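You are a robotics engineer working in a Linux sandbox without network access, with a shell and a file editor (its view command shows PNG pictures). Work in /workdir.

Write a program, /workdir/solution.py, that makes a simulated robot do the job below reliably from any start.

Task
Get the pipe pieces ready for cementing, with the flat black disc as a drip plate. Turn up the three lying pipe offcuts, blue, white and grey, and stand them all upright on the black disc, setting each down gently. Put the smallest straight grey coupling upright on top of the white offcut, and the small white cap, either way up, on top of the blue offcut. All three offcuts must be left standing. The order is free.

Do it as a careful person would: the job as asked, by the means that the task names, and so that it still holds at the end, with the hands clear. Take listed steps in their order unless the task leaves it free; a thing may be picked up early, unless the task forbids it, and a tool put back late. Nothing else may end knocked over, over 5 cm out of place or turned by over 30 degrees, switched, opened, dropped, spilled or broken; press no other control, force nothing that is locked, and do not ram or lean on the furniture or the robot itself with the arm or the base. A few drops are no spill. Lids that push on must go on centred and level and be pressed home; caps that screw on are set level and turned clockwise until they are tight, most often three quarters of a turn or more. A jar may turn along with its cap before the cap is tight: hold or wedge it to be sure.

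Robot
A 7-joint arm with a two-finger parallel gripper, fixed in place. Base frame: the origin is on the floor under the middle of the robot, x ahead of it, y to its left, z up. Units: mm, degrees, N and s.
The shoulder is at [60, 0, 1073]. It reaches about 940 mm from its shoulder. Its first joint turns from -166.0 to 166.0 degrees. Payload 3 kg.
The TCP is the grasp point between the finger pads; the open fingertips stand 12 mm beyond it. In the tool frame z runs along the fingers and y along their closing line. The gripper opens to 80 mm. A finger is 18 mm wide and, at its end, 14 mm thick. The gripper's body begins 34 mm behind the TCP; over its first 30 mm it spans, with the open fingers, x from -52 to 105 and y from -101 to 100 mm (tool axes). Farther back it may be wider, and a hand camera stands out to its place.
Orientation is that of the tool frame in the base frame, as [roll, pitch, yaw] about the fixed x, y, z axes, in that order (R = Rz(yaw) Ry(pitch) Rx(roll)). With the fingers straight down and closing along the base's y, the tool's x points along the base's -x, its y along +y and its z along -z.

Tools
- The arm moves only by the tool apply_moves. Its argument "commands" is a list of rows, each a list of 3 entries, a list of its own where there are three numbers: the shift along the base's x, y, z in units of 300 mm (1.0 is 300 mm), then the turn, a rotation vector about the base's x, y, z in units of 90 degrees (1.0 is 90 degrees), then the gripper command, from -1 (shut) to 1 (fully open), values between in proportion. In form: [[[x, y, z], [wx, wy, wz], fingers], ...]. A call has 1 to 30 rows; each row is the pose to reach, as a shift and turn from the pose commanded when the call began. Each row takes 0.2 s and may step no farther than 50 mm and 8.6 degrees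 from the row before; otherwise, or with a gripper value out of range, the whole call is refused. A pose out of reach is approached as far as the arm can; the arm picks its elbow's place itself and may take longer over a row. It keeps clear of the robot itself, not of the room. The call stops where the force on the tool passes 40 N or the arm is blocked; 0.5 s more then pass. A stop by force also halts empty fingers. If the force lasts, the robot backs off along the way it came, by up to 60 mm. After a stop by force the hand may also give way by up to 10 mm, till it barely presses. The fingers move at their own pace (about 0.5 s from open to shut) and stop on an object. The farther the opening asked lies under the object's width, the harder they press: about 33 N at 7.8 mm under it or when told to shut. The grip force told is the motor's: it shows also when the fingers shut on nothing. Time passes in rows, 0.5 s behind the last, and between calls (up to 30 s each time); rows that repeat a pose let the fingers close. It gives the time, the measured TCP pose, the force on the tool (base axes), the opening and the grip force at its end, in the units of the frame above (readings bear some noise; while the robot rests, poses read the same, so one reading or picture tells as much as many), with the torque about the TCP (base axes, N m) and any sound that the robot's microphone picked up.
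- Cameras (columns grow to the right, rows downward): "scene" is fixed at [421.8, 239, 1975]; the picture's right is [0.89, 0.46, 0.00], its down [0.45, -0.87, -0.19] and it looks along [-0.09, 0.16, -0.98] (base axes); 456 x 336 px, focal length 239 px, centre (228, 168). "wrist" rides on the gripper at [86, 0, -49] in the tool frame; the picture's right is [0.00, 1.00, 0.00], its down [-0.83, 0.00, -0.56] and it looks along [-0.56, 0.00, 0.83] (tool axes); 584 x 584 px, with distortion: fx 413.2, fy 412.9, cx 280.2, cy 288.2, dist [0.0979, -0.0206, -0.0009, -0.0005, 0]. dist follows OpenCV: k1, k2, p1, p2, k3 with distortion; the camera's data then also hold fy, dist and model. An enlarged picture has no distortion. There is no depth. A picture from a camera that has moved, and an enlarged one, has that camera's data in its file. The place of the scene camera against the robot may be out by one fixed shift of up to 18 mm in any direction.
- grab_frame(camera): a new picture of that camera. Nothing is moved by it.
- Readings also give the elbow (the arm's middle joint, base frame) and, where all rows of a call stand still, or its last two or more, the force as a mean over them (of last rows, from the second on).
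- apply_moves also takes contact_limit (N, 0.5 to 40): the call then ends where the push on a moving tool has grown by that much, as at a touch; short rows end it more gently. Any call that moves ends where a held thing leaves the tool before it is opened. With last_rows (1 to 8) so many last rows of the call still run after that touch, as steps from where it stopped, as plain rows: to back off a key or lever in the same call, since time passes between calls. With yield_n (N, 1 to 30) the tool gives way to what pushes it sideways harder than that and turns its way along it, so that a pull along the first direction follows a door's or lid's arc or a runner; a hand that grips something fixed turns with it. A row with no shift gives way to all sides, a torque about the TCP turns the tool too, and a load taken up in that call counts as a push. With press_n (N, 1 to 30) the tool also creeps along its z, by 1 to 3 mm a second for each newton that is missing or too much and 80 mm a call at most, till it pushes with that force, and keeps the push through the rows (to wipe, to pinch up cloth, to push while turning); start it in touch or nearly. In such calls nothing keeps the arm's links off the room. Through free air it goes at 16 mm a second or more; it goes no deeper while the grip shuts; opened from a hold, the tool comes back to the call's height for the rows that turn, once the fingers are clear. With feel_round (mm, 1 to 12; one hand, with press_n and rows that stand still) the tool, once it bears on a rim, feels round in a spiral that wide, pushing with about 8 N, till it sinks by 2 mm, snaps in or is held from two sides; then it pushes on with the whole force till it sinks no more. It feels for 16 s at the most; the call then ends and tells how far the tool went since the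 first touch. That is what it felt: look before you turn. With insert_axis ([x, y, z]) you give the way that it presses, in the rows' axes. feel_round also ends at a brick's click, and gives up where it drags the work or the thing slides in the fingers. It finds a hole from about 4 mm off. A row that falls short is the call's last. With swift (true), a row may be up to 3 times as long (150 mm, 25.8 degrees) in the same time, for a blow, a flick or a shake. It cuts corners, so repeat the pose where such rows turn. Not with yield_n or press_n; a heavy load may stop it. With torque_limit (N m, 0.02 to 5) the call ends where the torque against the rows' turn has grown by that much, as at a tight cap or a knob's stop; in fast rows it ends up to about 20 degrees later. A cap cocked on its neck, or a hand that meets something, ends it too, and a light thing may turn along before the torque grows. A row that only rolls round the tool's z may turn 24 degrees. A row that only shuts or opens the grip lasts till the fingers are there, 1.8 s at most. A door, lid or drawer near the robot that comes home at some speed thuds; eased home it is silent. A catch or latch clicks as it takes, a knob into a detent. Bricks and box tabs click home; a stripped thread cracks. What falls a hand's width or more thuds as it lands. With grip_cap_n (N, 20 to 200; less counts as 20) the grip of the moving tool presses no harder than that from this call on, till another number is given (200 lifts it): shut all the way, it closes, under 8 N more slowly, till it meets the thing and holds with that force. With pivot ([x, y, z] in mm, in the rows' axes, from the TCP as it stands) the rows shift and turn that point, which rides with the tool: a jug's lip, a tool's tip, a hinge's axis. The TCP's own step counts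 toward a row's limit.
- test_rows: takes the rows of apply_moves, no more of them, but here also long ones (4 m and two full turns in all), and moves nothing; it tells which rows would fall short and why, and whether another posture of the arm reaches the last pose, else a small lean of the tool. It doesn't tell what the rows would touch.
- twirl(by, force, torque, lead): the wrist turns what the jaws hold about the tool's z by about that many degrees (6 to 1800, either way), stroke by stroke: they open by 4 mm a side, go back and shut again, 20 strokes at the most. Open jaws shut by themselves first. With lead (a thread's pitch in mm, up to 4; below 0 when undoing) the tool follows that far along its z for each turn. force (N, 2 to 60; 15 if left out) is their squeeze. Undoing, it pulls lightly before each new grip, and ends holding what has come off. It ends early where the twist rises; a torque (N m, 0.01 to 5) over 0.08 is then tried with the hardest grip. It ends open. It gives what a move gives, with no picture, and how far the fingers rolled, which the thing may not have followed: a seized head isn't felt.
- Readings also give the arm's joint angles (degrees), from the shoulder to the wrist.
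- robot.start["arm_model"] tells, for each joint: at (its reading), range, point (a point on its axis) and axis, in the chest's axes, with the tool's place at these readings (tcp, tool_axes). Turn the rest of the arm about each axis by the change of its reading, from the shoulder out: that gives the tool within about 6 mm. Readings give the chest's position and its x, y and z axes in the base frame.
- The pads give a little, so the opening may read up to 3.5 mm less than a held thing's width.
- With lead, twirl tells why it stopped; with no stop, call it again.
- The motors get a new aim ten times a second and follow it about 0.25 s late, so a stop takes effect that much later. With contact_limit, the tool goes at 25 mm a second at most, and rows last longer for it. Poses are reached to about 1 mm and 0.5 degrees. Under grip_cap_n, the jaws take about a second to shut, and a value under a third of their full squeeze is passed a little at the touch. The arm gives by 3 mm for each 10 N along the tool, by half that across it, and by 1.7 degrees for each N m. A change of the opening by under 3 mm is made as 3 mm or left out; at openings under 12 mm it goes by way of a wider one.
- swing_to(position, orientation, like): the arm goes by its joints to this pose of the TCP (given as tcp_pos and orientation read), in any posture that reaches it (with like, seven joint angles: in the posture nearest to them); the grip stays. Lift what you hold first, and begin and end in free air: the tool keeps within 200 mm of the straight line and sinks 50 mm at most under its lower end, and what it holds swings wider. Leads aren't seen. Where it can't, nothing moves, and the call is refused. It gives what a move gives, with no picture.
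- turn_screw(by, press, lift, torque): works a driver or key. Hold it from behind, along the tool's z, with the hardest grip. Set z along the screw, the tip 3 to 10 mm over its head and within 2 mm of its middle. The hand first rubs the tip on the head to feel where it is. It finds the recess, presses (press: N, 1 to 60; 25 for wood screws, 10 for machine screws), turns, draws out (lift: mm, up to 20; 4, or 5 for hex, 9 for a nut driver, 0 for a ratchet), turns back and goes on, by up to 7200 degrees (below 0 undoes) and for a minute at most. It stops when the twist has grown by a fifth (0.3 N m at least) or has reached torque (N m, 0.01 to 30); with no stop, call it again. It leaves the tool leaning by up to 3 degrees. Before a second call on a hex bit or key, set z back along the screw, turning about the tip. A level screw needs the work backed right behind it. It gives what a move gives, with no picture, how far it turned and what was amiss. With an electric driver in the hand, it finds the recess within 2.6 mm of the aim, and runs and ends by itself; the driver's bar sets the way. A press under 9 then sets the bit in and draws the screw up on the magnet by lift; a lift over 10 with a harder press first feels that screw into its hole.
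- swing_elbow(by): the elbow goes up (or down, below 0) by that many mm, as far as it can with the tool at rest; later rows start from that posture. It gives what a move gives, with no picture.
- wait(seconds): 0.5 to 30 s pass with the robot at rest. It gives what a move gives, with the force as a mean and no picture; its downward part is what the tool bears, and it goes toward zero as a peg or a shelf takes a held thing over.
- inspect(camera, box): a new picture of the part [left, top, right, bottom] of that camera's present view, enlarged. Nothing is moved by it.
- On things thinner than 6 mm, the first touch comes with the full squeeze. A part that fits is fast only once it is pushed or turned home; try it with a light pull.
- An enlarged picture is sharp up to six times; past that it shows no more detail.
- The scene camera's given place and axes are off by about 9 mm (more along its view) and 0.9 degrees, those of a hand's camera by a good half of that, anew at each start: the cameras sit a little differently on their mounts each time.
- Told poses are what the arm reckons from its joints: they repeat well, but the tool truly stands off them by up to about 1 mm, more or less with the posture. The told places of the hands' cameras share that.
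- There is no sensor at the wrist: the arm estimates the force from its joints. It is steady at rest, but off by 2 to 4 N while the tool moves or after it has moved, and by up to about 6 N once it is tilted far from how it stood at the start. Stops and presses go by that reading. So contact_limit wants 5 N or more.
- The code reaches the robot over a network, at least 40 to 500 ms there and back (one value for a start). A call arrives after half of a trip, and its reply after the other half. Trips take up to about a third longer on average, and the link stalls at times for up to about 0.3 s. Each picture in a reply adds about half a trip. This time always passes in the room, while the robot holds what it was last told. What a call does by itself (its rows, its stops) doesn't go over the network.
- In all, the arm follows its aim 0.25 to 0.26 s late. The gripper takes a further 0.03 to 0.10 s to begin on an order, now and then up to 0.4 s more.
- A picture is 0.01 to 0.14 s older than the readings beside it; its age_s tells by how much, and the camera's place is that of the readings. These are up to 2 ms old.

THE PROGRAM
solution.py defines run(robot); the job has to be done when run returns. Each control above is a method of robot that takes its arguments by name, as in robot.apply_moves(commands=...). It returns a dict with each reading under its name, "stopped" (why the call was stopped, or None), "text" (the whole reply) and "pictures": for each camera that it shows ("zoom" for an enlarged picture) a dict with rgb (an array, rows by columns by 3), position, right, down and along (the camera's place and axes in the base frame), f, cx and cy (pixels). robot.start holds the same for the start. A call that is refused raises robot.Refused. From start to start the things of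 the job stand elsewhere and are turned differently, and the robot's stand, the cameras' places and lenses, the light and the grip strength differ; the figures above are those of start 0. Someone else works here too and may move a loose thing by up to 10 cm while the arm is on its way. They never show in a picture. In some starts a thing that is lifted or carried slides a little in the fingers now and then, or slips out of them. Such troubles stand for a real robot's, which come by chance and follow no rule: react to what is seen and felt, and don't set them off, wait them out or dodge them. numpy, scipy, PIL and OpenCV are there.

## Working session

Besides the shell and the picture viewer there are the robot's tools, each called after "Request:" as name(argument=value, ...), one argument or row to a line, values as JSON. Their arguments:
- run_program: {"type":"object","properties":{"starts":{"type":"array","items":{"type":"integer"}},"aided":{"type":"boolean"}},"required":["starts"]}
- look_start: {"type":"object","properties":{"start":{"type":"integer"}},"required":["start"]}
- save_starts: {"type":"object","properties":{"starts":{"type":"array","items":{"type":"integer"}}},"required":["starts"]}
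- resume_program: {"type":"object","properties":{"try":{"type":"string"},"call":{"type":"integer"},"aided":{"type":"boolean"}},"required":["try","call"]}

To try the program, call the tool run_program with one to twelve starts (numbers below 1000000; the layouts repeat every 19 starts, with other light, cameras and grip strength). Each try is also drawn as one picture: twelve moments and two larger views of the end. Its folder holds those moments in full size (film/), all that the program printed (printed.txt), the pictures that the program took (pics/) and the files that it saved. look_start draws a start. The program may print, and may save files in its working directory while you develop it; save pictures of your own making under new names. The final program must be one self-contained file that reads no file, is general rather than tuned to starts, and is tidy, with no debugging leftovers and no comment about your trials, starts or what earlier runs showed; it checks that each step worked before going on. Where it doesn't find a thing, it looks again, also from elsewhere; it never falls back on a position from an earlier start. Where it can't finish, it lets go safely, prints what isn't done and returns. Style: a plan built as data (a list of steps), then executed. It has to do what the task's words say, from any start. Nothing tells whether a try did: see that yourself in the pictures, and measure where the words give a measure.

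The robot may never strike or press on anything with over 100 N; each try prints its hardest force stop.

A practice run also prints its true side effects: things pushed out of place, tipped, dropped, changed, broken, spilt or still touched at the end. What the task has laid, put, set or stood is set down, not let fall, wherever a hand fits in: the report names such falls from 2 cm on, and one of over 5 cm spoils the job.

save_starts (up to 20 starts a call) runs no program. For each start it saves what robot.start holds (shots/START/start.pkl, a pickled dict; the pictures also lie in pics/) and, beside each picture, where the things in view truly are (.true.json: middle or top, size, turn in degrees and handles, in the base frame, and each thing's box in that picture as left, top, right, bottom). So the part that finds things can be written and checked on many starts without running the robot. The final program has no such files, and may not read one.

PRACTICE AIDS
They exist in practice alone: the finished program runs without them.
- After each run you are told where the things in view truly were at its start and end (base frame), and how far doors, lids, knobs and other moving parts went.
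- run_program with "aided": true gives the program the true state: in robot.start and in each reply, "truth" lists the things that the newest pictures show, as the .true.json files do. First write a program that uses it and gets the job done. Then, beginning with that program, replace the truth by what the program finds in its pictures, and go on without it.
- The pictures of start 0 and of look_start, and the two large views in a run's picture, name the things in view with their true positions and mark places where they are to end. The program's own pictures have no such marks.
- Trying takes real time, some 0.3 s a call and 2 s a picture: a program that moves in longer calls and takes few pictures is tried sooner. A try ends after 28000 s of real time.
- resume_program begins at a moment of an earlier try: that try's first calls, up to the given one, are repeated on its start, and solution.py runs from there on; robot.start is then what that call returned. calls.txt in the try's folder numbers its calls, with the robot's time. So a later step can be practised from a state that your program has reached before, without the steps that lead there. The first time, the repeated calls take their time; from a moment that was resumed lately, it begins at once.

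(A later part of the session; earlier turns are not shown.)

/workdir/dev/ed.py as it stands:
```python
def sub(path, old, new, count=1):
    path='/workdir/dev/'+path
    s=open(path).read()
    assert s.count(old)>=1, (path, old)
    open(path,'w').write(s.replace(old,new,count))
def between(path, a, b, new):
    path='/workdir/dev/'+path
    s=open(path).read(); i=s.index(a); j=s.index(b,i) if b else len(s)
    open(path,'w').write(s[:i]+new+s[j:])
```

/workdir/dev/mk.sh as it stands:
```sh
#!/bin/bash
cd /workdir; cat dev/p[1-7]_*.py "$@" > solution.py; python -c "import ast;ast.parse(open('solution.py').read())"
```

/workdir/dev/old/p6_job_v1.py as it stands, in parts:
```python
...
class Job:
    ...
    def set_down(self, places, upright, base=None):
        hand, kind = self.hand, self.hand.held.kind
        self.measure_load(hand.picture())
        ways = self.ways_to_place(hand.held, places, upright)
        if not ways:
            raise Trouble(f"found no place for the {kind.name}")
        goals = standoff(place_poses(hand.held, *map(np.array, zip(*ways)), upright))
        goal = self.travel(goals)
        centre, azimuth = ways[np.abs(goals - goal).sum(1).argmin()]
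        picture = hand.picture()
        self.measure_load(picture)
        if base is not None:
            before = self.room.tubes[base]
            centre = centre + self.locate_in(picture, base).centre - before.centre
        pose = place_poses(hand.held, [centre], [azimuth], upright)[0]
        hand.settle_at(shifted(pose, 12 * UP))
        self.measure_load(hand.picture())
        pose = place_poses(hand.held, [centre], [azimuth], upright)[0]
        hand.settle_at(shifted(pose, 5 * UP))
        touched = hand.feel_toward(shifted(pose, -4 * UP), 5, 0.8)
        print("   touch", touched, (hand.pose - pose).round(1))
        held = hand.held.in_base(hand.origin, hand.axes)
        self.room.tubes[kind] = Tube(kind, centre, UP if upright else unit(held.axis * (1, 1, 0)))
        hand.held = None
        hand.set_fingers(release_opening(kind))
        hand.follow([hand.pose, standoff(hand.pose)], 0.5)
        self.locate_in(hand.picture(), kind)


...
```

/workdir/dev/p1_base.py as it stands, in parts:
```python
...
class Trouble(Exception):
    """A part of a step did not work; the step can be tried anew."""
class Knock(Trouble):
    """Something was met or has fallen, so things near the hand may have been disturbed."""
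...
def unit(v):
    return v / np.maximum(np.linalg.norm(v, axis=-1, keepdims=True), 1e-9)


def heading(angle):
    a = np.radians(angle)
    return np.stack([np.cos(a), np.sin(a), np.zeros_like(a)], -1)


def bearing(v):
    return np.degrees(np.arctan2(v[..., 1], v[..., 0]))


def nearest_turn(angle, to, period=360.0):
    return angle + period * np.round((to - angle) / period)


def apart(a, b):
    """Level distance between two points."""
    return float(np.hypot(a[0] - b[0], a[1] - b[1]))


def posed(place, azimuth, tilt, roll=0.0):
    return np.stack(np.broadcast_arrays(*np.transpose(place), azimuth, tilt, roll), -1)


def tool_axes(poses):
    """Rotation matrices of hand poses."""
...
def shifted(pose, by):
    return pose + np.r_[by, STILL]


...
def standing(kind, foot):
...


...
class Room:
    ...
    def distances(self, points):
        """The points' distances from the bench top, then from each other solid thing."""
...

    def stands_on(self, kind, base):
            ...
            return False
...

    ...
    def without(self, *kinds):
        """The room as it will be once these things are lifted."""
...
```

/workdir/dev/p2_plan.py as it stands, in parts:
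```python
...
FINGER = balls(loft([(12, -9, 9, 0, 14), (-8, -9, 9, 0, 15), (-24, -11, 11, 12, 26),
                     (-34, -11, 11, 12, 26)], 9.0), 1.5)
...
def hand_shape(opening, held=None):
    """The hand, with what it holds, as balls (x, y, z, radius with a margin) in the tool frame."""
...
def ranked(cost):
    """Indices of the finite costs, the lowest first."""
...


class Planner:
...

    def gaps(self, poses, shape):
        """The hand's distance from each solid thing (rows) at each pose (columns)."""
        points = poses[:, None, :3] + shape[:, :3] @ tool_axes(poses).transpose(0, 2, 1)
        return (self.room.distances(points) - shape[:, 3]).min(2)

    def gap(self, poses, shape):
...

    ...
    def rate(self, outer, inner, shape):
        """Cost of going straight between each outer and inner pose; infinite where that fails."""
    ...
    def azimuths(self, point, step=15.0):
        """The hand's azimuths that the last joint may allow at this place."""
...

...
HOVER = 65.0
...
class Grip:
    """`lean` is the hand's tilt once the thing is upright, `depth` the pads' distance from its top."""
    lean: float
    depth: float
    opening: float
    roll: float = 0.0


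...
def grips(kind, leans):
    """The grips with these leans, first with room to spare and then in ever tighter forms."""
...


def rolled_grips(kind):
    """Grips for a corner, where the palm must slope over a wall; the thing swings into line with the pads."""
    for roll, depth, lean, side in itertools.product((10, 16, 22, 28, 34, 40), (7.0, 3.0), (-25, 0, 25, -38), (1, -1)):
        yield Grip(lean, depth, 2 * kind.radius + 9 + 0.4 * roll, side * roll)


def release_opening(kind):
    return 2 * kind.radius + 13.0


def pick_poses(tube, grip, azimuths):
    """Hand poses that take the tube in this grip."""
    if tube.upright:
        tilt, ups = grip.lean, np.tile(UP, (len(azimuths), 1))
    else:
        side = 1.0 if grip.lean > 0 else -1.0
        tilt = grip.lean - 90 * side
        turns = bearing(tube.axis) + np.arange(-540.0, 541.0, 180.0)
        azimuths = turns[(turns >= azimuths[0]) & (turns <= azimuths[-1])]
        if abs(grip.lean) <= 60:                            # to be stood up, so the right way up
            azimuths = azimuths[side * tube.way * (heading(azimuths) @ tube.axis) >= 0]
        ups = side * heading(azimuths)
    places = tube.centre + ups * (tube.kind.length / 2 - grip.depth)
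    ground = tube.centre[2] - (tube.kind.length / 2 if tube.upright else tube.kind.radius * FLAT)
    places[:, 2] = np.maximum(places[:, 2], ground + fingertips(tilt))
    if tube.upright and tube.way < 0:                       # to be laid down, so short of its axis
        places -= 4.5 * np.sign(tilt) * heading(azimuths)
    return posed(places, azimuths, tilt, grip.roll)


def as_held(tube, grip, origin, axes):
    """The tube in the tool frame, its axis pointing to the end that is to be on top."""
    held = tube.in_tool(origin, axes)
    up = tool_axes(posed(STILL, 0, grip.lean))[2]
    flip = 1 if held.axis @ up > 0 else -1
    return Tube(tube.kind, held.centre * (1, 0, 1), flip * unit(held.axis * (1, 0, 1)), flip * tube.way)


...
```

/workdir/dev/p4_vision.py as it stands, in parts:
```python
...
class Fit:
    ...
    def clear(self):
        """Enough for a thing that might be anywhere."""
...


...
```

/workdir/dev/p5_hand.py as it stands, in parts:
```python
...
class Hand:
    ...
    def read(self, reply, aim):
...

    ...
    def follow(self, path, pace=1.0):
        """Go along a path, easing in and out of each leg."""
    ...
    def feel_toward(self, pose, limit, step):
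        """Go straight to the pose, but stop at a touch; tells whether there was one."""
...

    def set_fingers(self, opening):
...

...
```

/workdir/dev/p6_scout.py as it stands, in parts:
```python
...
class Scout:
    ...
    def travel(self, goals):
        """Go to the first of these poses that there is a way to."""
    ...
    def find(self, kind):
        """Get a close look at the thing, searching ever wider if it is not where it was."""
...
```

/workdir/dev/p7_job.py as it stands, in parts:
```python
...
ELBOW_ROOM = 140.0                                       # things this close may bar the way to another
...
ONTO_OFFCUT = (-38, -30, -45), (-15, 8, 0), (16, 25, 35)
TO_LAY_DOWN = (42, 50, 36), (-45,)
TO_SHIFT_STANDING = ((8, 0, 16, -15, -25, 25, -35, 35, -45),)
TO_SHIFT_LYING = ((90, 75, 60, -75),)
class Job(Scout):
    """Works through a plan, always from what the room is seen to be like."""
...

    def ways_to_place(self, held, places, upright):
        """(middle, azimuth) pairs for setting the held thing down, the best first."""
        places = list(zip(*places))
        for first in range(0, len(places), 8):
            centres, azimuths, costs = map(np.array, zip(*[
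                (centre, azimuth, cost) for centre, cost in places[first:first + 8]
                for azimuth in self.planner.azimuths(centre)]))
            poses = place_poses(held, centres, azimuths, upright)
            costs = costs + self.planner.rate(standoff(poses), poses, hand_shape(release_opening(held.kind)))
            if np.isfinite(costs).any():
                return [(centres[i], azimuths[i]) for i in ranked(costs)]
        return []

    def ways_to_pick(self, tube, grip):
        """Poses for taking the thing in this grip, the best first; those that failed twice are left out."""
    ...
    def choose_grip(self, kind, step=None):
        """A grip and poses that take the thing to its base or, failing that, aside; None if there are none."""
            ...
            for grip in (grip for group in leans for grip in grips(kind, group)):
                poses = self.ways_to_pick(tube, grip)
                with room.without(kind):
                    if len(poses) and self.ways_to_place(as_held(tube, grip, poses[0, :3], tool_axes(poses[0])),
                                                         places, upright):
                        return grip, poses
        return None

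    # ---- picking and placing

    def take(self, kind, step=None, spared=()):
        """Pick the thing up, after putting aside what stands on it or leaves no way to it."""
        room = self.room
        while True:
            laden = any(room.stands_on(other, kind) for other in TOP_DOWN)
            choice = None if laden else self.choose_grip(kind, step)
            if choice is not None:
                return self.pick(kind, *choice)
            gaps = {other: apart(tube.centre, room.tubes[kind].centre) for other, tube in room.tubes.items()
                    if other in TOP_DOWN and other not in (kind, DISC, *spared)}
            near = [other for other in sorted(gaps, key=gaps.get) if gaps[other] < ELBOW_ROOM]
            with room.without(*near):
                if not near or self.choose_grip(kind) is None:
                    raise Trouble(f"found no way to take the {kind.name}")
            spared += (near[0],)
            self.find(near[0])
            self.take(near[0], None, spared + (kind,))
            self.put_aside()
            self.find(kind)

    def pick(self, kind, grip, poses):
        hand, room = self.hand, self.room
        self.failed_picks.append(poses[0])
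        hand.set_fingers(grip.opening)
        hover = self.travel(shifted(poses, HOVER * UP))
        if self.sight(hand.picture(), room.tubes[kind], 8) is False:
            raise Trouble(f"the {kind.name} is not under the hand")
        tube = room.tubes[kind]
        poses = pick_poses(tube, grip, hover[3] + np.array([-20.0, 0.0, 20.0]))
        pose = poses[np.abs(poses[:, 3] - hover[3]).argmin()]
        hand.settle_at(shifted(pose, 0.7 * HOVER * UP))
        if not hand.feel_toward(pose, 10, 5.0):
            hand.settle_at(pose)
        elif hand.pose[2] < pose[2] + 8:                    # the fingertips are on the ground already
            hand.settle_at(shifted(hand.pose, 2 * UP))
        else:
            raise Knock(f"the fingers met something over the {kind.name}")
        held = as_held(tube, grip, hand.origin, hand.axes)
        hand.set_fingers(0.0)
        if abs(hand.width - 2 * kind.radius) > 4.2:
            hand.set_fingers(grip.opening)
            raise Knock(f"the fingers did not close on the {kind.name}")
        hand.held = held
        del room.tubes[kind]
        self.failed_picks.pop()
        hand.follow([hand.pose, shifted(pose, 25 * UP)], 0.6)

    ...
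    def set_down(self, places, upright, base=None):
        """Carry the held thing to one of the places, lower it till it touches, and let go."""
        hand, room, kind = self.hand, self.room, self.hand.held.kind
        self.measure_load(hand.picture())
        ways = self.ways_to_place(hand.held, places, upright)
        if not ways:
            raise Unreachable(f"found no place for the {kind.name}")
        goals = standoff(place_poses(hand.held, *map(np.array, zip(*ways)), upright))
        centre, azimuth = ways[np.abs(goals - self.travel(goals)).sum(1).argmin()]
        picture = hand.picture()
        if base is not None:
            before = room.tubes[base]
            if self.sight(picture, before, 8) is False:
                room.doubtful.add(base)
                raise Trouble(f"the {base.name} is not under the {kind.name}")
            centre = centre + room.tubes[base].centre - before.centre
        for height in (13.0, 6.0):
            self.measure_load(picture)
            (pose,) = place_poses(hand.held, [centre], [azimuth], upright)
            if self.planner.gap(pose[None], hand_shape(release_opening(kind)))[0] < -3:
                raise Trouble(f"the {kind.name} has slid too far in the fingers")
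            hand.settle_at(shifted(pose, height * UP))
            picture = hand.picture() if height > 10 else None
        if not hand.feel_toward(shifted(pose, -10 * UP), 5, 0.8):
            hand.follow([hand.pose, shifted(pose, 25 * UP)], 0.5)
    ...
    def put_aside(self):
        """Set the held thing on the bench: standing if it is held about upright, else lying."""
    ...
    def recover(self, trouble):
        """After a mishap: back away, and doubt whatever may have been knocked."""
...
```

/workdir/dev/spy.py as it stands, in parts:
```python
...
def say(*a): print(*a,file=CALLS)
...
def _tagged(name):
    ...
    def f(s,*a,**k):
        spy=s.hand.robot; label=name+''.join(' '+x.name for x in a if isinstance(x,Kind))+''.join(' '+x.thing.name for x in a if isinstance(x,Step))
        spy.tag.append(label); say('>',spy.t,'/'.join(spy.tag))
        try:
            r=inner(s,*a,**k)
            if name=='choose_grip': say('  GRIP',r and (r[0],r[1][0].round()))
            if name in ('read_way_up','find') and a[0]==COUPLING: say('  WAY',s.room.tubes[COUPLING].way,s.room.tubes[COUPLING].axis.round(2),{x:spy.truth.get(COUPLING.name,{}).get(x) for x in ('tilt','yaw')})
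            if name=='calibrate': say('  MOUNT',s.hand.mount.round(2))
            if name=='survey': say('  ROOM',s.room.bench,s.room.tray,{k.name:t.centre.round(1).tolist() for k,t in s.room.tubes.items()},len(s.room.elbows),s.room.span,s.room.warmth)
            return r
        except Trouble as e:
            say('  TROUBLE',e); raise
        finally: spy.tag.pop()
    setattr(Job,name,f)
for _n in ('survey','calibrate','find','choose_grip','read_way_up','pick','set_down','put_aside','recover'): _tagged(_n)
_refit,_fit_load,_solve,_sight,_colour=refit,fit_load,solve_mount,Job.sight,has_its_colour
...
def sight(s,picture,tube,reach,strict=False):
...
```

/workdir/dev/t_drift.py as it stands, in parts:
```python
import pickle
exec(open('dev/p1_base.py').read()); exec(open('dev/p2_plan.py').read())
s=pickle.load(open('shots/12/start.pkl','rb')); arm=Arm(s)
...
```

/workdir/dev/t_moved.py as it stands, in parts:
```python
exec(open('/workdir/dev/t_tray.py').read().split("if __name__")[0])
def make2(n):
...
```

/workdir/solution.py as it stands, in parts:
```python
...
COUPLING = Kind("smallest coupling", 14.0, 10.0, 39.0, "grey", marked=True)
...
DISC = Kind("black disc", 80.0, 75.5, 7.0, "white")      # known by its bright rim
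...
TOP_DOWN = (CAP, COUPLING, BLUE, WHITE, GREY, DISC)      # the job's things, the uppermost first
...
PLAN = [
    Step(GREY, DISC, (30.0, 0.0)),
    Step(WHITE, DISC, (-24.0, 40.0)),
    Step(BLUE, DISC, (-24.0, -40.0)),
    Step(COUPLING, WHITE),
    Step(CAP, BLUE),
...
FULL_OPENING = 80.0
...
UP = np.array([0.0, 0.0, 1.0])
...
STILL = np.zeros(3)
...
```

```bash
cd /workdir; cat > /tmp/t.py <<'EOF'
exec(open('/workdir/dev/t_moved.py').read().rsplit("if __name__",1)[0])
job,loc=make2(1); room=job.room; names=['top','shelf','tray']+[k.name for k in room.tubes]+['el']*6
U=[[-57.0, 175.0], [-75.0, 162.0], [-104.0, 176.0], [-76.0, 173.0], [-65.0, 155.0], [14.0, 126.0], [-85.0, 176.0], [-98.0, 173.0]]
for uv in U[int(sys.argv[1])::2]:
    t=standing(COUPLING,loc(*uv,4)); room.tubes[COUPLING]=t; res=[]
    for roll in (0,10,16,22,28,34,40,46):
        best=None
        for depth in (5.,1.):
            G=np.array(list(itertools.product(np.arange(-180,180,5.),np.arange(-60,61,10.),(roll,-roll))))
            P=posed(t.top-depth*UP,G[:,0]+room.tray.yaw,G[:,1],G[:,2]); sh=hand_shape(37+0.4*roll)
            g=job.planner.gap(P,sh[::9]); P=P[np.argsort(-g)[:150]]
            g=job.planner.gaps(P,sh); g[names.index(COUPLING.name)]+=10; i=g.min(0).argmax()
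            if best is None or g[:,i].min()>best[0]: best=(g[:,i].min(),depth,P[i,3]-room.tray.yaw,P[i,4],P[i,5],[names[j][:4] for j in np.flatnonzero(g[:,i]<g[:,i].min()+3)])
        res.append(best)
    print(uv); [print('    ',np.round(b[:5],1),b[5]) for b in res]
EOF
(python /tmp/t.py 0 > /tmp/a.txt &  python /tmp/t.py 1 > /tmp/b.txt; wait); cat /tmp/a.txt /tmp/b.txt
```

```text
[-57.0, 175.0]
     [ -5.7   1.  -70.  -50.    0. ] ['tray', 'midd', 'larg']
     [ -2.3   5.  -80.  -40.  -10. ] ['tray']
     [  1.3   5.  -85.  -20.  -16. ] ['tray']
     [  5.4   1.  -90.  -20.  -22. ] ['tray', 'el']
     [  2.9   1.  -85.  -20.  -28. ] ['tray', 'el', 'el']
     [ -2.2   1.  -90.  -10.  -34. ] ['tray', 'el', 'el']
     [ -6.7   1.  -80.  -20.  -40. ] ['tray', 'el']
     [  -8.4    1.  -145.     0.    46. ] ['top', 'tray']
[-104.0, 176.0]
     [ -7.6   5.  170.   30.    0. ] ['tray', 'midd']
     [-6.7  5.  90.  10.  10. ] ['tray']
     [ -8.   1.   0.  10. -16.] ['tray']
     [-6.6  5.  90.  10.  22. ] ['tray']
     [ -6.3   1.  105.   40.   28. ] ['tray']
     [ -3.5   1.  -90.  -10.  -34. ] ['tray']
     [ -6.   1. -90. -10. -40.] ['tray']
     [ -9.   1.  25.   0. -46.] ['top', 'tray']
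[-65.0, 155.0]
     [  -8.7    1.  -110.   -10.     0. ] ['tray']
     [  -7.2    1.  -175.    30.    10. ] ['tray']
     [ -3.3   1.  -75.  -20.  -16. ] ['tray', 'midd']
     [  1.8   1.  -85.  -10.  -22. ] ['tray', 'midd', 'el']
     [ 2.3  1.  65.  10.  28. ] ['tray', 'el']
     [ 0.3  1.  60.  10.  34. ] ['larg', 'el']
     [-0.4  1.  55.   0.  40. ] ['tray', 'el']
     [ -10.    1. -145.   10.   46.] ['top', 'tray']
[-85.0, 176.0]
     [ -7.6   5.  170.   30.    0. ] ['tray']
     [  -7.4    5.  -180.     0.   -10. ] ['tray', 'midd']
     [-8.  5. 90. 10. 16.] ['tray']
     [ -6.5   5.  -80.  -30.  -22. ] ['tray']
     [ -1.4   1.  -90.  -10.  -28. ] ['tray']
     [  0.7   1.  -85.  -20.  -34. ] ['tray', 'el']
     [ -6.   1. -90. -10. -40.] ['tray']
     [ -8.5   1.    0.    0.  -46. ] ['top', 'tray']
[-75.0, 162.0]
     [  -8.1    5.  -100.   -10.     0. ] ['tray']
     [ -6.8   1.  -60.  -50.  -10. ] ['tray', 'midd', 'larg']
     [ -5.3   5.  -65.  -40.  -16. ] ['tray', 'midd']
     [  0.7   1.  -70.  -40.  -22. ] ['tray', 'midd', 'larg']
     [  2.1   1.  -80.  -20.  -28. ] ['tray', 'el']
     [ 1.1  1.  70.  20.  34. ] ['tray', 'larg', 'el']
     [-3.1  1.  55.   0.  40. ] ['tray']
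     [  -9.1    1.  -155.    10.    46. ] ['top', 'tray']
[-76.0, 173.0]
     [ -8.6   1.  -95.  -30.    0. ] ['tray']
     [ -7.1   1.  -65.  -60.  -10. ] ['tray', 'midd', 'larg']
     [ -5.7   5.  -70.  -50.  -16. ] ['tray']
     [ -4.2   1.  -70.  -50.  -22. ] ['tray', 'el']
     [ -0.6   1.  -80.  -30.  -28. ] ['tray', 'el']
     [ -0.6   1.  -95.  -20.  -34. ] ['tray', 'el']
     [-6.  1. 55. 10. 40.] ['tray']
     [ -9.   1.   0.  10. -46.] ['top', 'tray']
[14.0, 126.0]
     [   0.3    1.  -125.   -20.     0. ] ['tray', 'el']
     [  2.7   1.   65.   10.  -10. ] ['tray', 'midd', 'larg', 'el']
     [  1.1   1.  110.   10.  -16. ] ['midd', 'larg', 'el']
     [  1.3   5.  120.  -10.  -22. ] ['tray', 'midd', 'larg']
     [ -0.6   1.  120.  -10.  -28. ] ['midd', 'larg']
     [ -1.3   1.  -10.  -20.   34. ] ['larg', 'el']
     [ -3.2   1.  175.   10.  -40. ] ['tray', 'larg']
     [-10.   1.  90.   0. -46.] ['tray', 'midd']
[-98.0, 173.0]
     [-8.2  5.   5.   0.   0. ] ['tray']
     [ -8.2   1.  100.   40.   10. ] ['tray']
     [ -6.5   5.  -85.  -20.  -16. ] ['tray']
     [ -6.2   1.  -75.  -30.  -22. ] ['tray']
     [ -4.7   1.  -95.    0.  -28. ] ['tray']
     [ -2.5   1.  -90.  -10.  -34. ] ['tray']
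     [ -6.7   1.  -95.  -20.  -40. ] ['tray']
     [ -9.2   1.   35.  -10.  -46. ] ['top', 'tray']
```

```bash
cd /workdir; cat > /tmp/t.py <<'EOF'
exec(open('/workdir/dev/t_moved.py').read().rsplit("if __name__",1)[0])
job,loc=make2(1); room=job.room; names=['top','shelf','tray']+[k.name for k in room.tubes]+['el']*6
U=[[-57.0, 175.0], [-75.0, 162.0], [-104.0, 176.0], [-76.0, 173.0], [-65.0, 155.0], [14.0, 126.0], [-85.0, 176.0], [-98.0, 173.0]]
for uv in U[int(sys.argv[1])::2]:
    t=standing(COUPLING,loc(*uv,4)); room.tubes[COUPLING]=t; res=[]
    for roll in (0,8,14,19,24):
        best=None
        for depth,opening in itertools.product((5.,),(80,66)):
            G=np.array(list(itertools.product(np.arange(-180,180,5.),np.arange(-50,51,10.),(1,-1))))
            az,side=G[:,0]+room.tray.yaw,G[:,2]; pull=heading(az-90*side)
            P=posed(t.top-depth*UP-pull*(17+depth*np.tan(np.radians(roll))),az,G[:,1],roll*side); sh=hand_shape(opening)
            ax=tool_axes(P); P[:,:3]-=ax[...,1]*side[:,None]*opening/2+ax[...,2]*12
            g=job.planner.gap(P,sh[::9]); o=np.argsort(-g)[:150]; P=P[o]; pull=pull[o]
            g=job.planner.gaps(P,sh); g[names.index(COUPLING.name)]+=10; i=g.min(0).argmax()
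            if best is None or g[:,i].min()>best[0]: best=(g[:,i].min(),opening,P[i,3]-room.tray.yaw,P[i,4],P[i,5],(bearing(pull[i])-room.tray.yaw+180)%360-180,[names[j][:4] for j in np.flatnonzero(g[:,i]<g[:,i].min()+2)])
        res.append(best)
    print(uv); [print('    ',np.round(b[:6],1),b[6]) for b in res]
EOF
(python /tmp/t.py 0 > /tmp/a.txt &  python /tmp/t.py 1 > /tmp/b.txt; wait); cat /tmp/a.txt /tmp/b.txt
```

```text
[-57.0, 175.0]
     [  6.1  80.  -90.  -10.   -0.    0. ] ['tray']
     [ 11.6  80.  -90.  -30.   -8.    0. ] ['tray', 'midd', 'larg', 'smal']
     [  6.2  66.  -90.  -20.  -14.    0. ] ['tray']
     [  4.4  66.  -90.  -10.  -19.    0. ] ['tray', 'el']
     [ -2.5  66.  -90.  -10.  -24.    0. ] ['tray', 'el']
[-104.0, 176.0]
     [  -7.3   80.  -180.   -10.     0.    90. ] ['tray']
     [  -7.3   66.  -180.   -40.     8.    90. ] ['tray']
     [ -7.5  66.  -85.  -10.  -14.    5. ] ['tray']
     [ -7.3  80.  -80.  -30.  -19.   10. ] ['tray']
     [ -6.  66. -80. -20. -24.  10.] ['tray']
[-65.0, 155.0]
     [ -1.8  80.  -90.  -10.   -0.    0. ] ['tray']
     [  3.  80. -90.   0.  -8.   0.] ['tray', 'midd']
     [  5.  80.  70.  10.  14. -20.] ['tray', 'larg']
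     [  3.4  66.   70.   10.   19.  -20. ] ['tray', 'larg']
     [ -1.5  66.   60.   10.   24.  -30. ] ['tray']
[-85.0, 176.0]
     [ -7.2  80.  -70.  -50.   -0.   20. ] ['tray']
     [ -6.7  66.  -70.  -50.   -8.   20. ] ['tray']
     [ -2.6  80.  -80.  -30.  -14.   10. ] ['tray']
     [ -1.  80. -85. -20. -19.   5.] ['tray']
     [ -1.5  66.  -90.  -10.  -24.    0. ] ['tray']
[-75.0, 162.0]
     [ -3.1  80.  -70.  -30.   -0.   20. ] ['tray', 'midd']
     [ -0.6  80.  -80.  -30.   -8.   10. ] ['tray', 'midd']
     [  3.8  80.  -85.  -10.  -14.    5. ] ['tray']
     [  1.6  66.  -85.  -10.  -19.    5. ] ['tray']
     [ -2.2  66.   65.   10.   24.  -25. ] ['tray', 'el']
[-76.0, 173.0]
     [ -4.  80. -75. -50.  -0.  15.] ['tray', 'midd', 'larg']
     [  0.7  80.  -80.  -40.   -8.   10. ] ['tray', 'larg']
     [  3.7  80.  -85.  -20.  -14.    5. ] ['tray']
     [  2.1  66.  -85.  -20.  -19.    5. ] ['tray']
     [ -1.6  66.  -90.  -10.  -24.    0. ] ['tray']
[14.0, 126.0]
     [  10.7   80.  -135.   -20.    -0.   -45. ] ['tray', 'larg', 'smal']
     [  7.4  66.   70.   10.   -8.  160. ] ['midd', 'larg', 'el']
     [   7.6   80.  -140.   -10.   -14.   -50. ] ['tray', 'larg', 'el', 'el', 'el']
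     [  4.9  66.   15.   10.   19.  -75. ] ['tray', 'larg', 'el']
     [  -0.6   66.   115.     0.   -24.  -155. ] ['tray', 'larg']
[-98.0, 173.0]
     [ -7.3  66.  -80.  -40.   -0.   10. ] ['tray']
     [-7. 66. 95. 30.  8.  5.] ['tray', 'larg']
     [ -6.9  80.  -85.  -20.  -14.    5. ] ['tray']
     [ -6.3  80.  -75.  -40.  -19.   15. ] ['tray']
     [ -6.1  66.  -70.  -40.  -24.   20. ] ['tray']
```

```bash
cd /workdir; cat > /tmp/e3.py <<'EOF'
exec(open('/workdir/dev/ed.py').read())
sub('p2_plan.py','''    opening: float
    roll: float = 0.0
''','''    opening: float
''')
between('p2_plan.py','def rolled_grips','def release_opening','')
sub('p2_plan.py','posed(places, azimuths, tilt, grip.roll)','posed(places, azimuths, tilt)')
sub('p2_plan.py','def as_held','''def rake_poses(tube, pull, middle_azimuth):
    """Hand poses with one of the wide-open fingers behind the thing, ready to draw it toward `pull`.

    A roll lifts that finger's end of the palm, which lets it come closer to a wall.
    """
    side, tilt, roll, depth = np.array(list(itertools.product(
        (1.0, -1.0), np.arange(-40.0, 41, 10), (0.0, 8.0, 14.0, 19.0), (18.0, 10.0, 5.0)))).T
    skin = tube.skin() - tube.centre
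    behind = (skin @ -heading(pull)).max() + 3 + depth * np.tan(np.radians(roll))
    tips = tube.centre + np.outer(skin[:, 2].max() - depth, UP) - np.outer(behind, heading(pull))
    poses = posed(tips, nearest_turn(pull + 90 * side, middle_azimuth), tilt, side * roll)
    axes = tool_axes(poses)
    poses[:, :3] -= side[:, None] * FULL_OPENING / 2 * axes[..., 1] + FINGER[:, 2].max() * axes[..., 2]
    return poses


def as_held''')
between('p7_job.py','    def take(self','    def pick(self','''    def take(self, kind, step=None, spared=()):
        """Pick the thing up. If there is no way to it, put aside what bars it, or else draw it clear."""
        room = self.room
        for _ in range(5):
            laden = any(room.stands_on(other, kind) for other in TOP_DOWN)
            choice = None if laden else self.choose_grip(kind, step)
            if choice is not None:
                return self.pick(kind, *choice)
            gaps = {other: apart(tube.centre, room.tubes[kind].centre) for other, tube in room.tubes.items()
                    if other in TOP_DOWN and other not in (kind, DISC, *spared)}
            near = [other for other in sorted(gaps, key=gaps.get) if gaps[other] < ELBOW_ROOM]
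            with room.without(*near):
                barred = near and self.choose_grip(kind)
            if barred:
                spared += (near[0],)
                self.find(near[0])
                self.take(near[0], None, spared + (kind,))
                self.put_aside()
            else:
                self.rake(kind)
            self.find(kind)
        raise Trouble(f"the {kind.name} is still out of the fingers' reach")

    def rake(self, kind):
        """Draw the thing with one finger to where it can be taken."""
        hand, room = self.hand, self.room
        poses, stroke = self.choose_rake(room.tubes[kind])
        hand.set_fingers(FULL_OPENING)
        pose = shifted(self.travel(shifted(poses, HOVER * UP)), -HOVER * UP)
        if self.sight(hand.picture(), room.tubes[kind], 8) is False:
            raise Trouble(f"the {kind.name} is not under the hand")
        if hand.feel_toward(pose, 6, 2.5) or hand.feel_toward(shifted(pose, stroke), 8, 2.5):
            raise Knock(f"the hand met something beside the {kind.name}")
        room.tubes[kind] = replace(room.tubes[kind], centre=room.tubes[kind].centre + stroke)
        back = shifted(hand.pose, -2 * unit(stroke))
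        hand.follow([hand.pose, back, shifted(back, HOVER * UP)], 0.5)

''')
sub('p7_job.py','''    # ---- picking and placing
''','''    def choose_rake(self, tube):
        """Poses to begin in, and a stroke that brings the thing to where the fingers can take it."""
        room, planner, shape = self.room, self.planner, hand_shape(FULL_OPENING)
        pulls = room.tray.yaw + np.arange(0.0, 360, 5) if tube.upright else bearing(tube.axis) + np.arange(0.0, 360, 90)
        options = []
        for pull, length in itertools.product(pulls, (25.0, 45.0, 70.0)):
            stroke, poses = length * heading(pull), rake_poses(tube, pull, planner.azimuths(tube.centre).mean())
            with room.without(tube.kind, DISC):
                swept = tube.skin() + np.linspace(STILL, stroke, 8)[1:, None]
                if room.distances(swept[swept[..., 2] > tube.centre[2]]).min() < 1.5:
                    continue
                poses = poses[planner.gap(poses, shape[::9]) > 0]
            if len(poses):
                cost = planner.rate(shifted(poses, HOVER * UP), poses, shape)
                with room.without(tube.kind):
                    cost += planner.rate(poses, shifted(poses, stroke), shape)
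                if np.isfinite(cost).any():
                    options.append((cost.min() + length / 20, poses[ranked(cost)], stroke))
        for _, poses, stroke in sorted(options, key=lambda option: option[0]):
            moved = replace(tube, centre=tube.centre + stroke)
            with room.without(tube.kind):
                leans = (TO_SHIFT_STANDING if tube.upright else TO_SHIFT_LYING)[0]
                if any(len(self.ways_to_pick(moved, grip)) for grip in itertools.islice(grips(tube.kind, leans), len(leans))):
                    return poses, stroke + 3 * unit(stroke)
        raise Trouble(f"found no way to take the {tube.kind.name}")

    # ---- picking and placing
''')
sub('p7_job.py','TO_LAY_DOWN = (42, 50, 36), (-45,)','TO_LAY_DOWN = ((46, -58, 39),)')
sub('p7_job.py','''    def ways_to_place(self, held, places, upright):
        """(middle, azimuth) pairs for setting the held thing down, the best first."""
        places = list(zip(*places))''','''    def ways_to_place(self, held, places, upright, slack=0.0):
        """(middle, azimuth) pairs for setting the held thing down, the best first."""
        places, shape = list(zip(*places)), hand_shape(release_opening(held.kind)) - (0, 0, 0, slack)''')
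sub('p7_job.py','poses, hand_shape(release_opening(held.kind)))\n            if np','poses, shape)\n            if np')
sub('p7_job.py','''        ways = self.ways_to_place(hand.held, places, upright)
''','''        ways = self.ways_to_place(hand.held, places, upright) or self.ways_to_place(hand.held, places, upright, 2.5)
''')
between('p7_job.py','        centre, azimuth = ways[np.abs','        for height in (13.0','''        goal = self.travel(goals)
        centre, azimuth = ways[np.abs(goals - goal).sum(1).argmin()]
        picture = hand.picture()
        if base is not None:
            before = room.tubes[base]
            if self.sight(picture, before, 8) is False:
                self.find(base)
                if np.linalg.norm(room.tubes[base].centre - before.centre) > 8:
                    raise Trouble(f"the {base.name} has moved")
                self.travel(goal[None])
                picture = hand.picture()
            centre = centre + room.tubes[base].centre - before.centre
''')
sub('spy.py',"'read_way_up','pick'","'read_way_up','rake','choose_rake','pick'")
sub('spy.py',"            if name=='calibrate'","            if name=='choose_rake': say('  RAKE',r[0][0].round(),r[1].round())\n            if name=='calibrate'")
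EOF
python /tmp/e3.py; cat > /tmp/t.py <<'EOF'
exec(open('/workdir/dev/t_moved.py').read().rsplit("if __name__",1)[0])
job,loc=make2(int(sys.argv[1])); room=job.room
for uv in [[-57.0, 175.0], [-75.0, 162.0], [-63.0, 168.0], [-104.0, 176.0], [51.0, 169.0], [-76.0, 173.0], [-65.0, 155.0], [-66.0, 161.0], [14.0, 126.0], [-85.0, 176.0], [-98.0, 173.0], [-72.0, 170.0]]:
    t=standing(COUPLING,loc(*uv,4)); room.tubes[COUPLING]=t; t0=time.time()
    try:
        P,s=job.choose_rake(t); print(uv,(P[0]-np.r_[t.centre,room.tray.yaw,0,0]).round(),round(np.linalg.norm(s)),round(bearing(s)-room.tray.yaw),job.planner.gap(P[:1],hand_shape(80)).round(1),round(time.time()-t0,1),flush=True)
    except Trouble: print(uv,None,round(time.time()-t0,1))
EOF
(python /tmp/t.py 1 > /tmp/a.txt &  python /tmp/t.py 2 > /tmp/b.txt; wait); cat /tmp/a.txt /tmp/b.txt
```

```text
[-57.0, 175.0] [ 20.  14.  19. -90. -30.  -8.] 28 0 [1.5] 2.6
[-75.0, 162.0] [ 19.  15.  15. -85. -30. -14.] 48 5 [0.2] 2.6
[-63.0, 168.0] [ 17.  16.  20. -85. -20.  -8.] 28 5 [1.6] 2.9
[-104.0, 176.0] None 1.0
[51.0, 169.0] [-11. -21.  25. -90. -30.   0.] 28 -180 [1.2] 3.3
[-76.0, 173.0] [ 17.  16.  16. -85. -20. -14.] 48 5 [1.5] 1.9
[-65.0, 155.0] [23.  5. 13. 60. 10. 19.] 48 -30 [0.4] 3.7
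[-66.0, 161.0] [ 17.  16.  20. -85. -20.  -8.] 48 5 [1.6] 3.0
[14.0, 126.0] [ -7. -22.  26. 115.   0.  -0.] 28 -155 [1.1] 8.7
[-85.0, 176.0] None 1.0
[-98.0, 173.0] None 1.1
[-72.0, 170.0] [ 17.  16.  20. -85. -20.  -8.] 48 5 [0.9] 2.5
[-57.0, 175.0] [ 24.  -5.  19. -90. -30.  -8.] 28 0 [1.8] 2.9
[-75.0, 162.0] [ 24.   1.  16. -85. -10. -14.] 48 5 [1.4] 2.8
[-63.0, 168.0] [ 24.  -1.  20. -85. -20.  -8.] 28 5 [1.6] 3.4
[-104.0, 176.0] None 1.0
[51.0, 169.0] [-23.  -7.  25. -90. -30.   0.] 28 -180 [1.5] 3.4
[-76.0, 173.0] [ 24.  -1.  16. -85. -20. -14.] 48 5 [1.5] 2.2
[-65.0, 155.0] [ 20. -12.  13.  60.  10.  19.] 48 -30 [0.4] 4.0
[-66.0, 161.0] [ 24.  -1.  20. -85. -20.  -8.] 48 5 [1.6] 3.3
[14.0, 126.0] [-20. -11.  26. 115.   0.  -0.] 28 -155 [1.5] 9.6
[-85.0, 176.0] None 0.9
[-98.0, 173.0] None 1.2
[-72.0, 170.0] [ 24.  -1.  20. -85. -20.  -8.] 48 5 [0.9] 2.6
```

```bash
cd /workdir; cat > dev/force2.py <<'EOF'
# dev only: put the coupling in the tray's corner, to practise drawing it out
PLAN[:]=[PLAN[1],PLAN[3]]
TARGETS=[(-74,171),(-62,172),(-70,162)]
_survey=Job.survey
def survey(s):
    _survey(s); room,hand=s.room,s.hand
    yaw=nearest_turn(room.tray.yaw,room.bench.yaw,180)
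    def loc(u,v,z): return room.tray.centre+u*heading(yaw)+v*heading(yaw+90)+z*UP
    u,v=TARGETS[int(abs(hand.robot.start['tcp_pos'][0])*10)%3]
    for _ in range(3):
        try:
            s.find(COUPLING); t=room.tubes[COUPLING]; g=Grip(-25,11,42); s.pick(COUPLING,g,s.ways_to_pick(t,g)); break
        except Trouble as e: s.recover(e)
    s.set_down((loc(-20,v,23.5)[None],np.zeros(1)),True); s.find(COUPLING)
    c=room.tubes[COUPLING].centre-room.tray.centre; u0,v0=c@heading(yaw),c@heading(yaw+90)
    hand.set_fingers(80.0); az=nearest_turn(yaw-90,s.planner.azimuths(room.tray.centre).mean())
    a=posed(loc(u0+74,v0-5,38),az,-25.); b=posed(loc(u+68,v0-5,38),az,-25.)
    say('PUSH',u0,v0,u,s.planner.gap(np.array([a,b]),hand.shape))
    s.travel(shifted(a,HOVER*UP)[None]); say(hand.feel_toward(a,8,3)); say(hand.feel_toward(b,8,2.5))
    hand.follow([hand.pose,shifted(hand.pose,5*heading(yaw)),shifted(hand.pose,5*heading(yaw)+70*UP)])
    room.tubes[COUPLING]=replace(room.tubes[COUPLING],centre=loc(u,v0,23.5)); s.find(COUPLING)
    c=room.tubes[COUPLING].centre-room.tray.centre; say('NOW',c@heading(yaw),c@heading(yaw+90))
Job.survey=survey
EOF
dev/mk.sh dev/spy.py dev/force2.py
```

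```text
(no output)
```

Request:
run_program(
  starts=[1,7,8],
  aided=true,
)

```text
start 1: the program crashed; ended at 81 s after 45 calls; force stops 0; side effects: none; picture: runs/014_start1/film.png
truly, at the start (base frame, mm): pipe offcut middle [438.0, 354.0, 875.0], turned -45.0 degrees; reactor disc middle [617.0, 482.0, 863.0], turned 40.0 degrees; pipe coupling middle [163.0, 729.0, 884.0], turned -136.0 degrees; pipe offcut middle [566.0, 241.0, 875.0], turned -45.0 degrees; pipe offcut middle [668.0, 103.0, 875.0], turned -45.0 degrees; end cap middle [518.0, 403.0, 868.0], turned -21.0 degrees
truly, at the end (base frame, mm): pipe offcut middle [438.0, 354.0, 875.0], turned -45.0 degrees; reactor disc middle [617.0, 482.0, 863.0], turned 40.0 degrees; pipe coupling middle [163.0, 729.0, 884.0], turned -136.0 degrees; pipe offcut middle [566.0, 241.0, 875.0], turned -45.0 degrees; pipe offcut middle [668.0, 103.0, 875.0], turned -45.0 degrees; end cap middle [518.0, 403.0, 868.0], turned -21.0 degrees; pipe coupling middle [220.0, 686.0, 892.0], turned -131.0 degrees; pipe coupling middle [129.0, 681.0, 887.0], turned -121.0 degrees; pipe elbow middle [233.0, 790.0, 877.0], turned -126.0 degrees; parts tray middle [283.0, 665.0, 915.0], turned -132.0 degrees; pipe elbow middle [318.0, 726.0, 880.0], turned -138.0 degrees; pipe elbow middle [382.0, 659.0, 883.0], turned -122.0 degrees; thread tape middle [534.0, 774.0, 1182.0], turned 169.0 degrees; small parts bin middle [534.0, 774.0, 1200.0], turned -135.0 degrees
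robot time 80.4 pictures 10
Traceback (most recent call last):
  File "solution.py", line 1701, in run
    try: _run(spy)
         ~~~~^^^^^
  File "solution.py", line 1614, in run
    job.work()
    ~~~~~~~~^^
  File "solution.py", line 1579, in work
    if not any(self.attempt(None, self.survey) for _ in range(4)):
           ~~~^^^^^^^^^^^^^^^^^^^^^^^^^^^^^^^^^^^^^^^^^^^^^^^^^^^
  File "solution.py", line 1579, in <genexpr>
    if not any(self.attempt(None, self.survey) for _ in range(4)):
               ~~~~~~~~~~~~^^^^^^^^^^^^^^^^^^^
  File "solution.py", line 1569, in attempt
    action(*arguments)
    ~~~~~~^^^^^^^^^^^^
  File "solution.py", line 1715, in survey
    s.find(COUPLING); t=room.tubes[COUPLING]; g=Grip(-25,11,42); s.pick(COUPLING,g,s.ways_to_pick(t,g)); break
                                                                 ~~~~~~^^^^^^^^^^^^^^^^^^^^^^^^^^^^^^^^
  File "solution.py", line 1664, in f
    r=inner(s,*a,**k)
  File "solution.py", line 1442, in pick
    self.failed_picks.append(poses[0])
                             ~~~~~^^^
IndexError: index 0 is out of bounds for axis 0 with size 0

start 7: the program crashed; ended at 89 s after 44 calls; force stops 0; side effects: none; picture: runs/014_start7/film.png
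truly, at the start (base frame, mm): pipe offcut middle [560.0, -110.0, 875.0], turned -90.0 degrees; reactor disc middle [914.0, -189.0, 863.0], turned -174.0 degrees; pipe coupling middle [631.0, 351.0, 884.0], turned 179.0 degrees; pipe offcut middle [570.0, -280.0, 875.0], turned -90.0 degrees; pipe offcut middle [545.0, -450.0, 875.0], turned -90.0 degrees; end cap middle [578.0, -355.0, 868.0], turned 81.0 degrees
truly, at the end (base frame, mm): pipe offcut middle [560.0, -110.0, 875.0], turned -90.0 degrees; reactor disc middle [914.0, -189.0, 863.0], turned -174.0 degrees; pipe coupling middle [631.0, 351.0, 884.0], turned 179.0 degrees; pipe offcut middle [570.0, -280.0, 875.0], turned -90.0 degrees; pipe offcut middle [545.0, -450.0, 875.0], turned -90.0 degrees; end cap middle [578.0, -355.0, 868.0], turned 81.0 degrees; pipe coupling middle [641.0, 279.0, 892.0], turned -176.0 degrees; pipe coupling middle [573.0, 340.0, 887.0], turned -166.0 degrees; parts tray middle [670.0, 220.0, 915.0], turned -177.0 degrees; pipe elbow middle [724.0, 344.0, 877.0], turned -171.0 degrees; pipe elbow middle [738.0, 238.0, 880.0], turned 177.0 degrees; pipe elbow middle [736.0, 145.0, 883.0], turned -167.0 degrees; thread tape middle [925.0, 120.0, 1182.0], turned 124.0 degrees; small parts bin middle [925.0, 120.0, 1200.0], turned -180.0 degrees
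robot time 88.8 pictures 10
Traceback (most recent call last):
  File "solution.py", line 1701, in run
    try: _run(spy)
         ~~~~^^^^^
  File "solution.py", line 1614, in run
    job.work()
    ~~~~~~~~^^
  File "solution.py", line 1579, in work
    if not any(self.attempt(None, self.survey) for _ in range(4)):
           ~~~^^^^^^^^^^^^^^^^^^^^^^^^^^^^^^^^^^^^^^^^^^^^^^^^^^^
  File "solution.py", line 1579, in <genexpr>
    if not any(self.attempt(None, self.survey) for _ in range(4)):
               ~~~~~~~~~~~~^^^^^^^^^^^^^^^^^^^
  File "solution.py", line 1569, in attempt
    action(*arguments)
    ~~~~~~^^^^^^^^^^^^
  File "solution.py", line 1715, in survey
    s.find(COUPLING); t=room.tubes[COUPLING]; g=Grip(-25,11,42); s.pick(COUPLING,g,s.ways_to_pick(t,g)); break
                                                                 ~~~~~~^^^^^^^^^^^^^^^^^^^^^^^^^^^^^^^^
  File "solution.py", line 1664, in f
    r=inner(s,*a,**k)
  File "solution.py", line 1442, in pick
    self.failed_picks.append(poses[0])
                             ~~~~~^^^
IndexError: index 0 is out of bounds for axis 0 with size 0

start 8: the program crashed; ended at 80 s after 45 calls; force stops 0; side effects: none; picture: runs/014_start8/film.png
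truly, at the start (base frame, mm): pipe offcut middle [509.0, 283.0, 875.0], turned -45.0 degrees; reactor disc middle [824.0, 199.0, 863.0], turned 44.0 degrees; pipe coupling middle [233.0, 659.0, 884.0], turned -136.0 degrees; pipe offcut middle [636.0, 170.0, 875.0], turned -45.0 degrees; pipe offcut middle [739.0, 32.0, 875.0], turned -45.0 degrees; end cap middle [550.0, 124.0, 868.0], turned -113.0 degrees
truly, at the end (base frame, mm): pipe offcut middle [509.0, 283.0, 875.0], turned -45.0 degrees; reactor disc middle [824.0, 199.0, 863.0], turned 44.0 degrees; pipe coupling middle [233.0, 659.0, 884.0], turned -136.0 degrees; pipe offcut middle [636.0, 170.0, 875.0], turned -45.0 degrees; pipe offcut middle [739.0, 32.0, 875.0], turned -45.0 degrees; end cap middle [550.0, 124.0, 868.0], turned -113.0 degrees; pipe coupling middle [291.0, 615.0, 892.0], turned -131.0 degrees; pipe coupling middle [200.0, 610.0, 887.0], turned -121.0 degrees; parts tray middle [354.0, 594.0, 915.0], turned -132.0 degrees; pipe elbow middle [304.0, 719.0, 877.0], turned -126.0 degrees; pipe elbow middle [389.0, 655.0, 880.0], turned -138.0 degrees; pipe elbow middle [453.0, 588.0, 883.0], turned -122.0 degrees; small parts bin middle [449.0, 859.0, 1200.0], turned -135.0 degrees; flare nut middle [527.0, 781.0, 1184.0], turned -155.0 degrees; small parts bin middle [527.0, 781.0, 1200.0], turned -135.0 degrees; thread tape middle [605.0, 704.0, 1182.0], turned 169.0 degrees
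robot time 79.6 pictures 10
Traceback (most recent call last):
  File "solution.py", line 1701, in run
    try: _run(spy)
         ~~~~^^^^^
  File "solution.py", line 1614, in run
    job.work()
    ~~~~~~~~^^
  File "solution.py", line 1579, in work
    if not any(self.attempt(None, self.survey) for _ in range(4)):
           ~~~^^^^^^^^^^^^^^^^^^^^^^^^^^^^^^^^^^^^^^^^^^^^^^^^^^^
  File "solution.py", line 1579, in <genexpr>
    if not any(self.attempt(None, self.survey) for _ in range(4)):
               ~~~~~~~~~~~~^^^^^^^^^^^^^^^^^^^
  File "solution.py", line 1569, in attempt
    action(*arguments)
    ~~~~~~^^^^^^^^^^^^
  File "solution.py", line 1715, in survey
    s.find(COUPLING); t=room.tubes[COUPLING]; g=Grip(-25,11,42); s.pick(COUPLING,g,s.ways_to_pick(t,g)); break
                                                                 ~~~~~~^^^^^^^^^^^^^^^^^^^^^^^^^^^^^^^^
  File "solution.py", line 1664, in f
    r=inner(s,*a,**k)
  File "solution.py", line 1442, in pick
    self.failed_picks.append(poses[0])
                             ~~~~~^^^
IndexError: index 0 is out of bounds for axis 0 with size 0
```

```bash
cd /workdir; python - <<'EOF'
exec(open('/workdir/dev/ed.py').read())
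between('force2.py',"    for _ in range(3):","    s.set_down((loc","""    for first in (True,False):
      for _ in range(3):
        try:
            s.find(COUPLING); t=room.tubes[COUPLING]; g=Grip(-28,11,42)
            if first: s.take(COUPLING); s.put_aside()
            else: s.pick(COUPLING,g,s.ways_to_pick(t,g))
            break
        except Trouble as e: s.recover(e)
""")
EOF
dev/mk.sh dev/spy.py dev/force2.py
```

```text
(no output)
```

Request:
run_program(
  starts=[1,7],
  aided=true,
)

```text
start 1: the program crashed; ended at 598 s after 317 calls; force stops 0; side effects: none; picture: runs/015_start1/film.png
truly, at the start (base frame, mm): pipe offcut middle [438.0, 354.0, 875.0], turned -45.0 degrees; reactor disc middle [617.0, 482.0, 863.0], turned 40.0 degrees; pipe coupling middle [163.0, 729.0, 884.0], turned -136.0 degrees; pipe offcut middle [566.0, 241.0, 875.0], turned -45.0 degrees; pipe offcut middle [668.0, 103.0, 875.0], turned -45.0 degrees; end cap middle [518.0, 403.0, 868.0], turned -21.0 degrees
truly, at the end (base frame, mm): pipe offcut middle [438.0, 354.0, 875.0], turned -45.0 degrees; reactor disc middle [617.0, 482.0, 863.0], turned 40.0 degrees; pipe coupling middle [252.0, 646.0, 884.0], turned -168.0 degrees; pipe offcut middle [566.0, 241.0, 875.0], turned -45.0 degrees; pipe offcut middle [668.0, 103.0, 875.0], turned -45.0 degrees; end cap middle [518.0, 403.0, 868.0], turned -21.0 degrees; parts tray middle [283.0, 665.0, 915.0], turned -132.0 degrees; pipe coupling middle [213.0, 690.0, 892.0], turned -130.0 degrees; pipe elbow middle [318.0, 726.0, 880.0], turned -138.0 degrees; pipe coupling middle [129.0, 681.0, 887.0], turned -121.0 degrees; pipe elbow middle [382.0, 659.0, 883.0], turned -122.0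 degrees; pipe elbow middle [233.0, 790.0, 877.0], turned -126.0 degrees; thread tape middle [534.0, 774.0, 1182.0], turned 169.0 degrees; small parts bin middle [534.0, 774.0, 1200.0], turned -135.0 degrees
Trying again: found no place for the smallest coupling.
robot time 598.0 pictures 64
Traceback (most recent call last):
  File "solution.py", line 1701, in run
    try: _run(spy)
         ~~~~^^^^^
  File "solution.py", line 1614, in run
    job.work()
    ~~~~~~~~^^
  File "solution.py", line 1579, in work
    if not any(self.attempt(None, self.survey) for _ in range(4)):
           ~~~^^^^^^^^^^^^^^^^^^^^^^^^^^^^^^^^^^^^^^^^^^^^^^^^^^^
  File "solution.py", line 1579, in <genexpr>
    if not any(self.attempt(None, self.survey) for _ in range(4)):
               ~~~~~~~~~~~~^^^^^^^^^^^^^^^^^^^
  File "solution.py", line 1569, in attempt
    action(*arguments)
    ~~~~~~^^^^^^^^^^^^
  File "solution.py", line 1718, in survey
    else: s.pick(COUPLING,g,s.ways_to_pick(t,g))
          ~~~~~~^^^^^^^^^^^^^^^^^^^^^^^^^^^^^^^^
  File "solution.py", line 1664, in f
    r=inner(s,*a,**k)
  File "solution.py", line 1442, in pick
    self.failed_picks.append(poses[0])
                             ~~~~~^^^
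IndexError: index 0 is out of bounds for axis 0 with size 0

start 7: the program ran to its end; ended at 1928 s after 1114 calls; force stops 0; side effects: none; picture: runs/015_start7/film.png
truly, at the start (base frame, mm): pipe offcut middle [560.0, -110.0, 875.0], turned -90.0 degrees; reactor disc middle [914.0, -189.0, 863.0], turned -174.0 degrees; pipe coupling middle [631.0, 351.0, 884.0], turned 179.0 degrees; pipe offcut middle [570.0, -280.0, 875.0], turned -90.0 degrees; pipe offcut middle [545.0, -450.0, 875.0], turned -90.0 degrees; end cap middle [578.0, -355.0, 868.0], turned 81.0 degrees
truly, at the end (base frame, mm): pipe offcut middle [560.0, -110.0, 875.0], turned -90.0 degrees; reactor disc middle [914.0, -189.0, 863.0], turned -174.0 degrees; pipe coupling middle [434.0, -609.0, 880.0], turned -124.0 degrees; pipe offcut middle [570.0, -280.0, 875.0], turned -90.0 degrees; pipe offcut middle [545.0, -450.0, 875.0], turned -90.0 degrees; end cap middle [578.0, -355.0, 868.0], turned 81.0 degrees
Trying again: found no place for the smallest coupling.
Trying again: found no place for the smallest coupling.
Trying again: found no place for the smallest coupling.
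Trying again: found no place for the smallest coupling.
Not done: the white offcut is not seen standing on the black disc.
Not done: the smallest coupling is not seen standing on the white offcut.
robot time 1927.5 pictures 264
```

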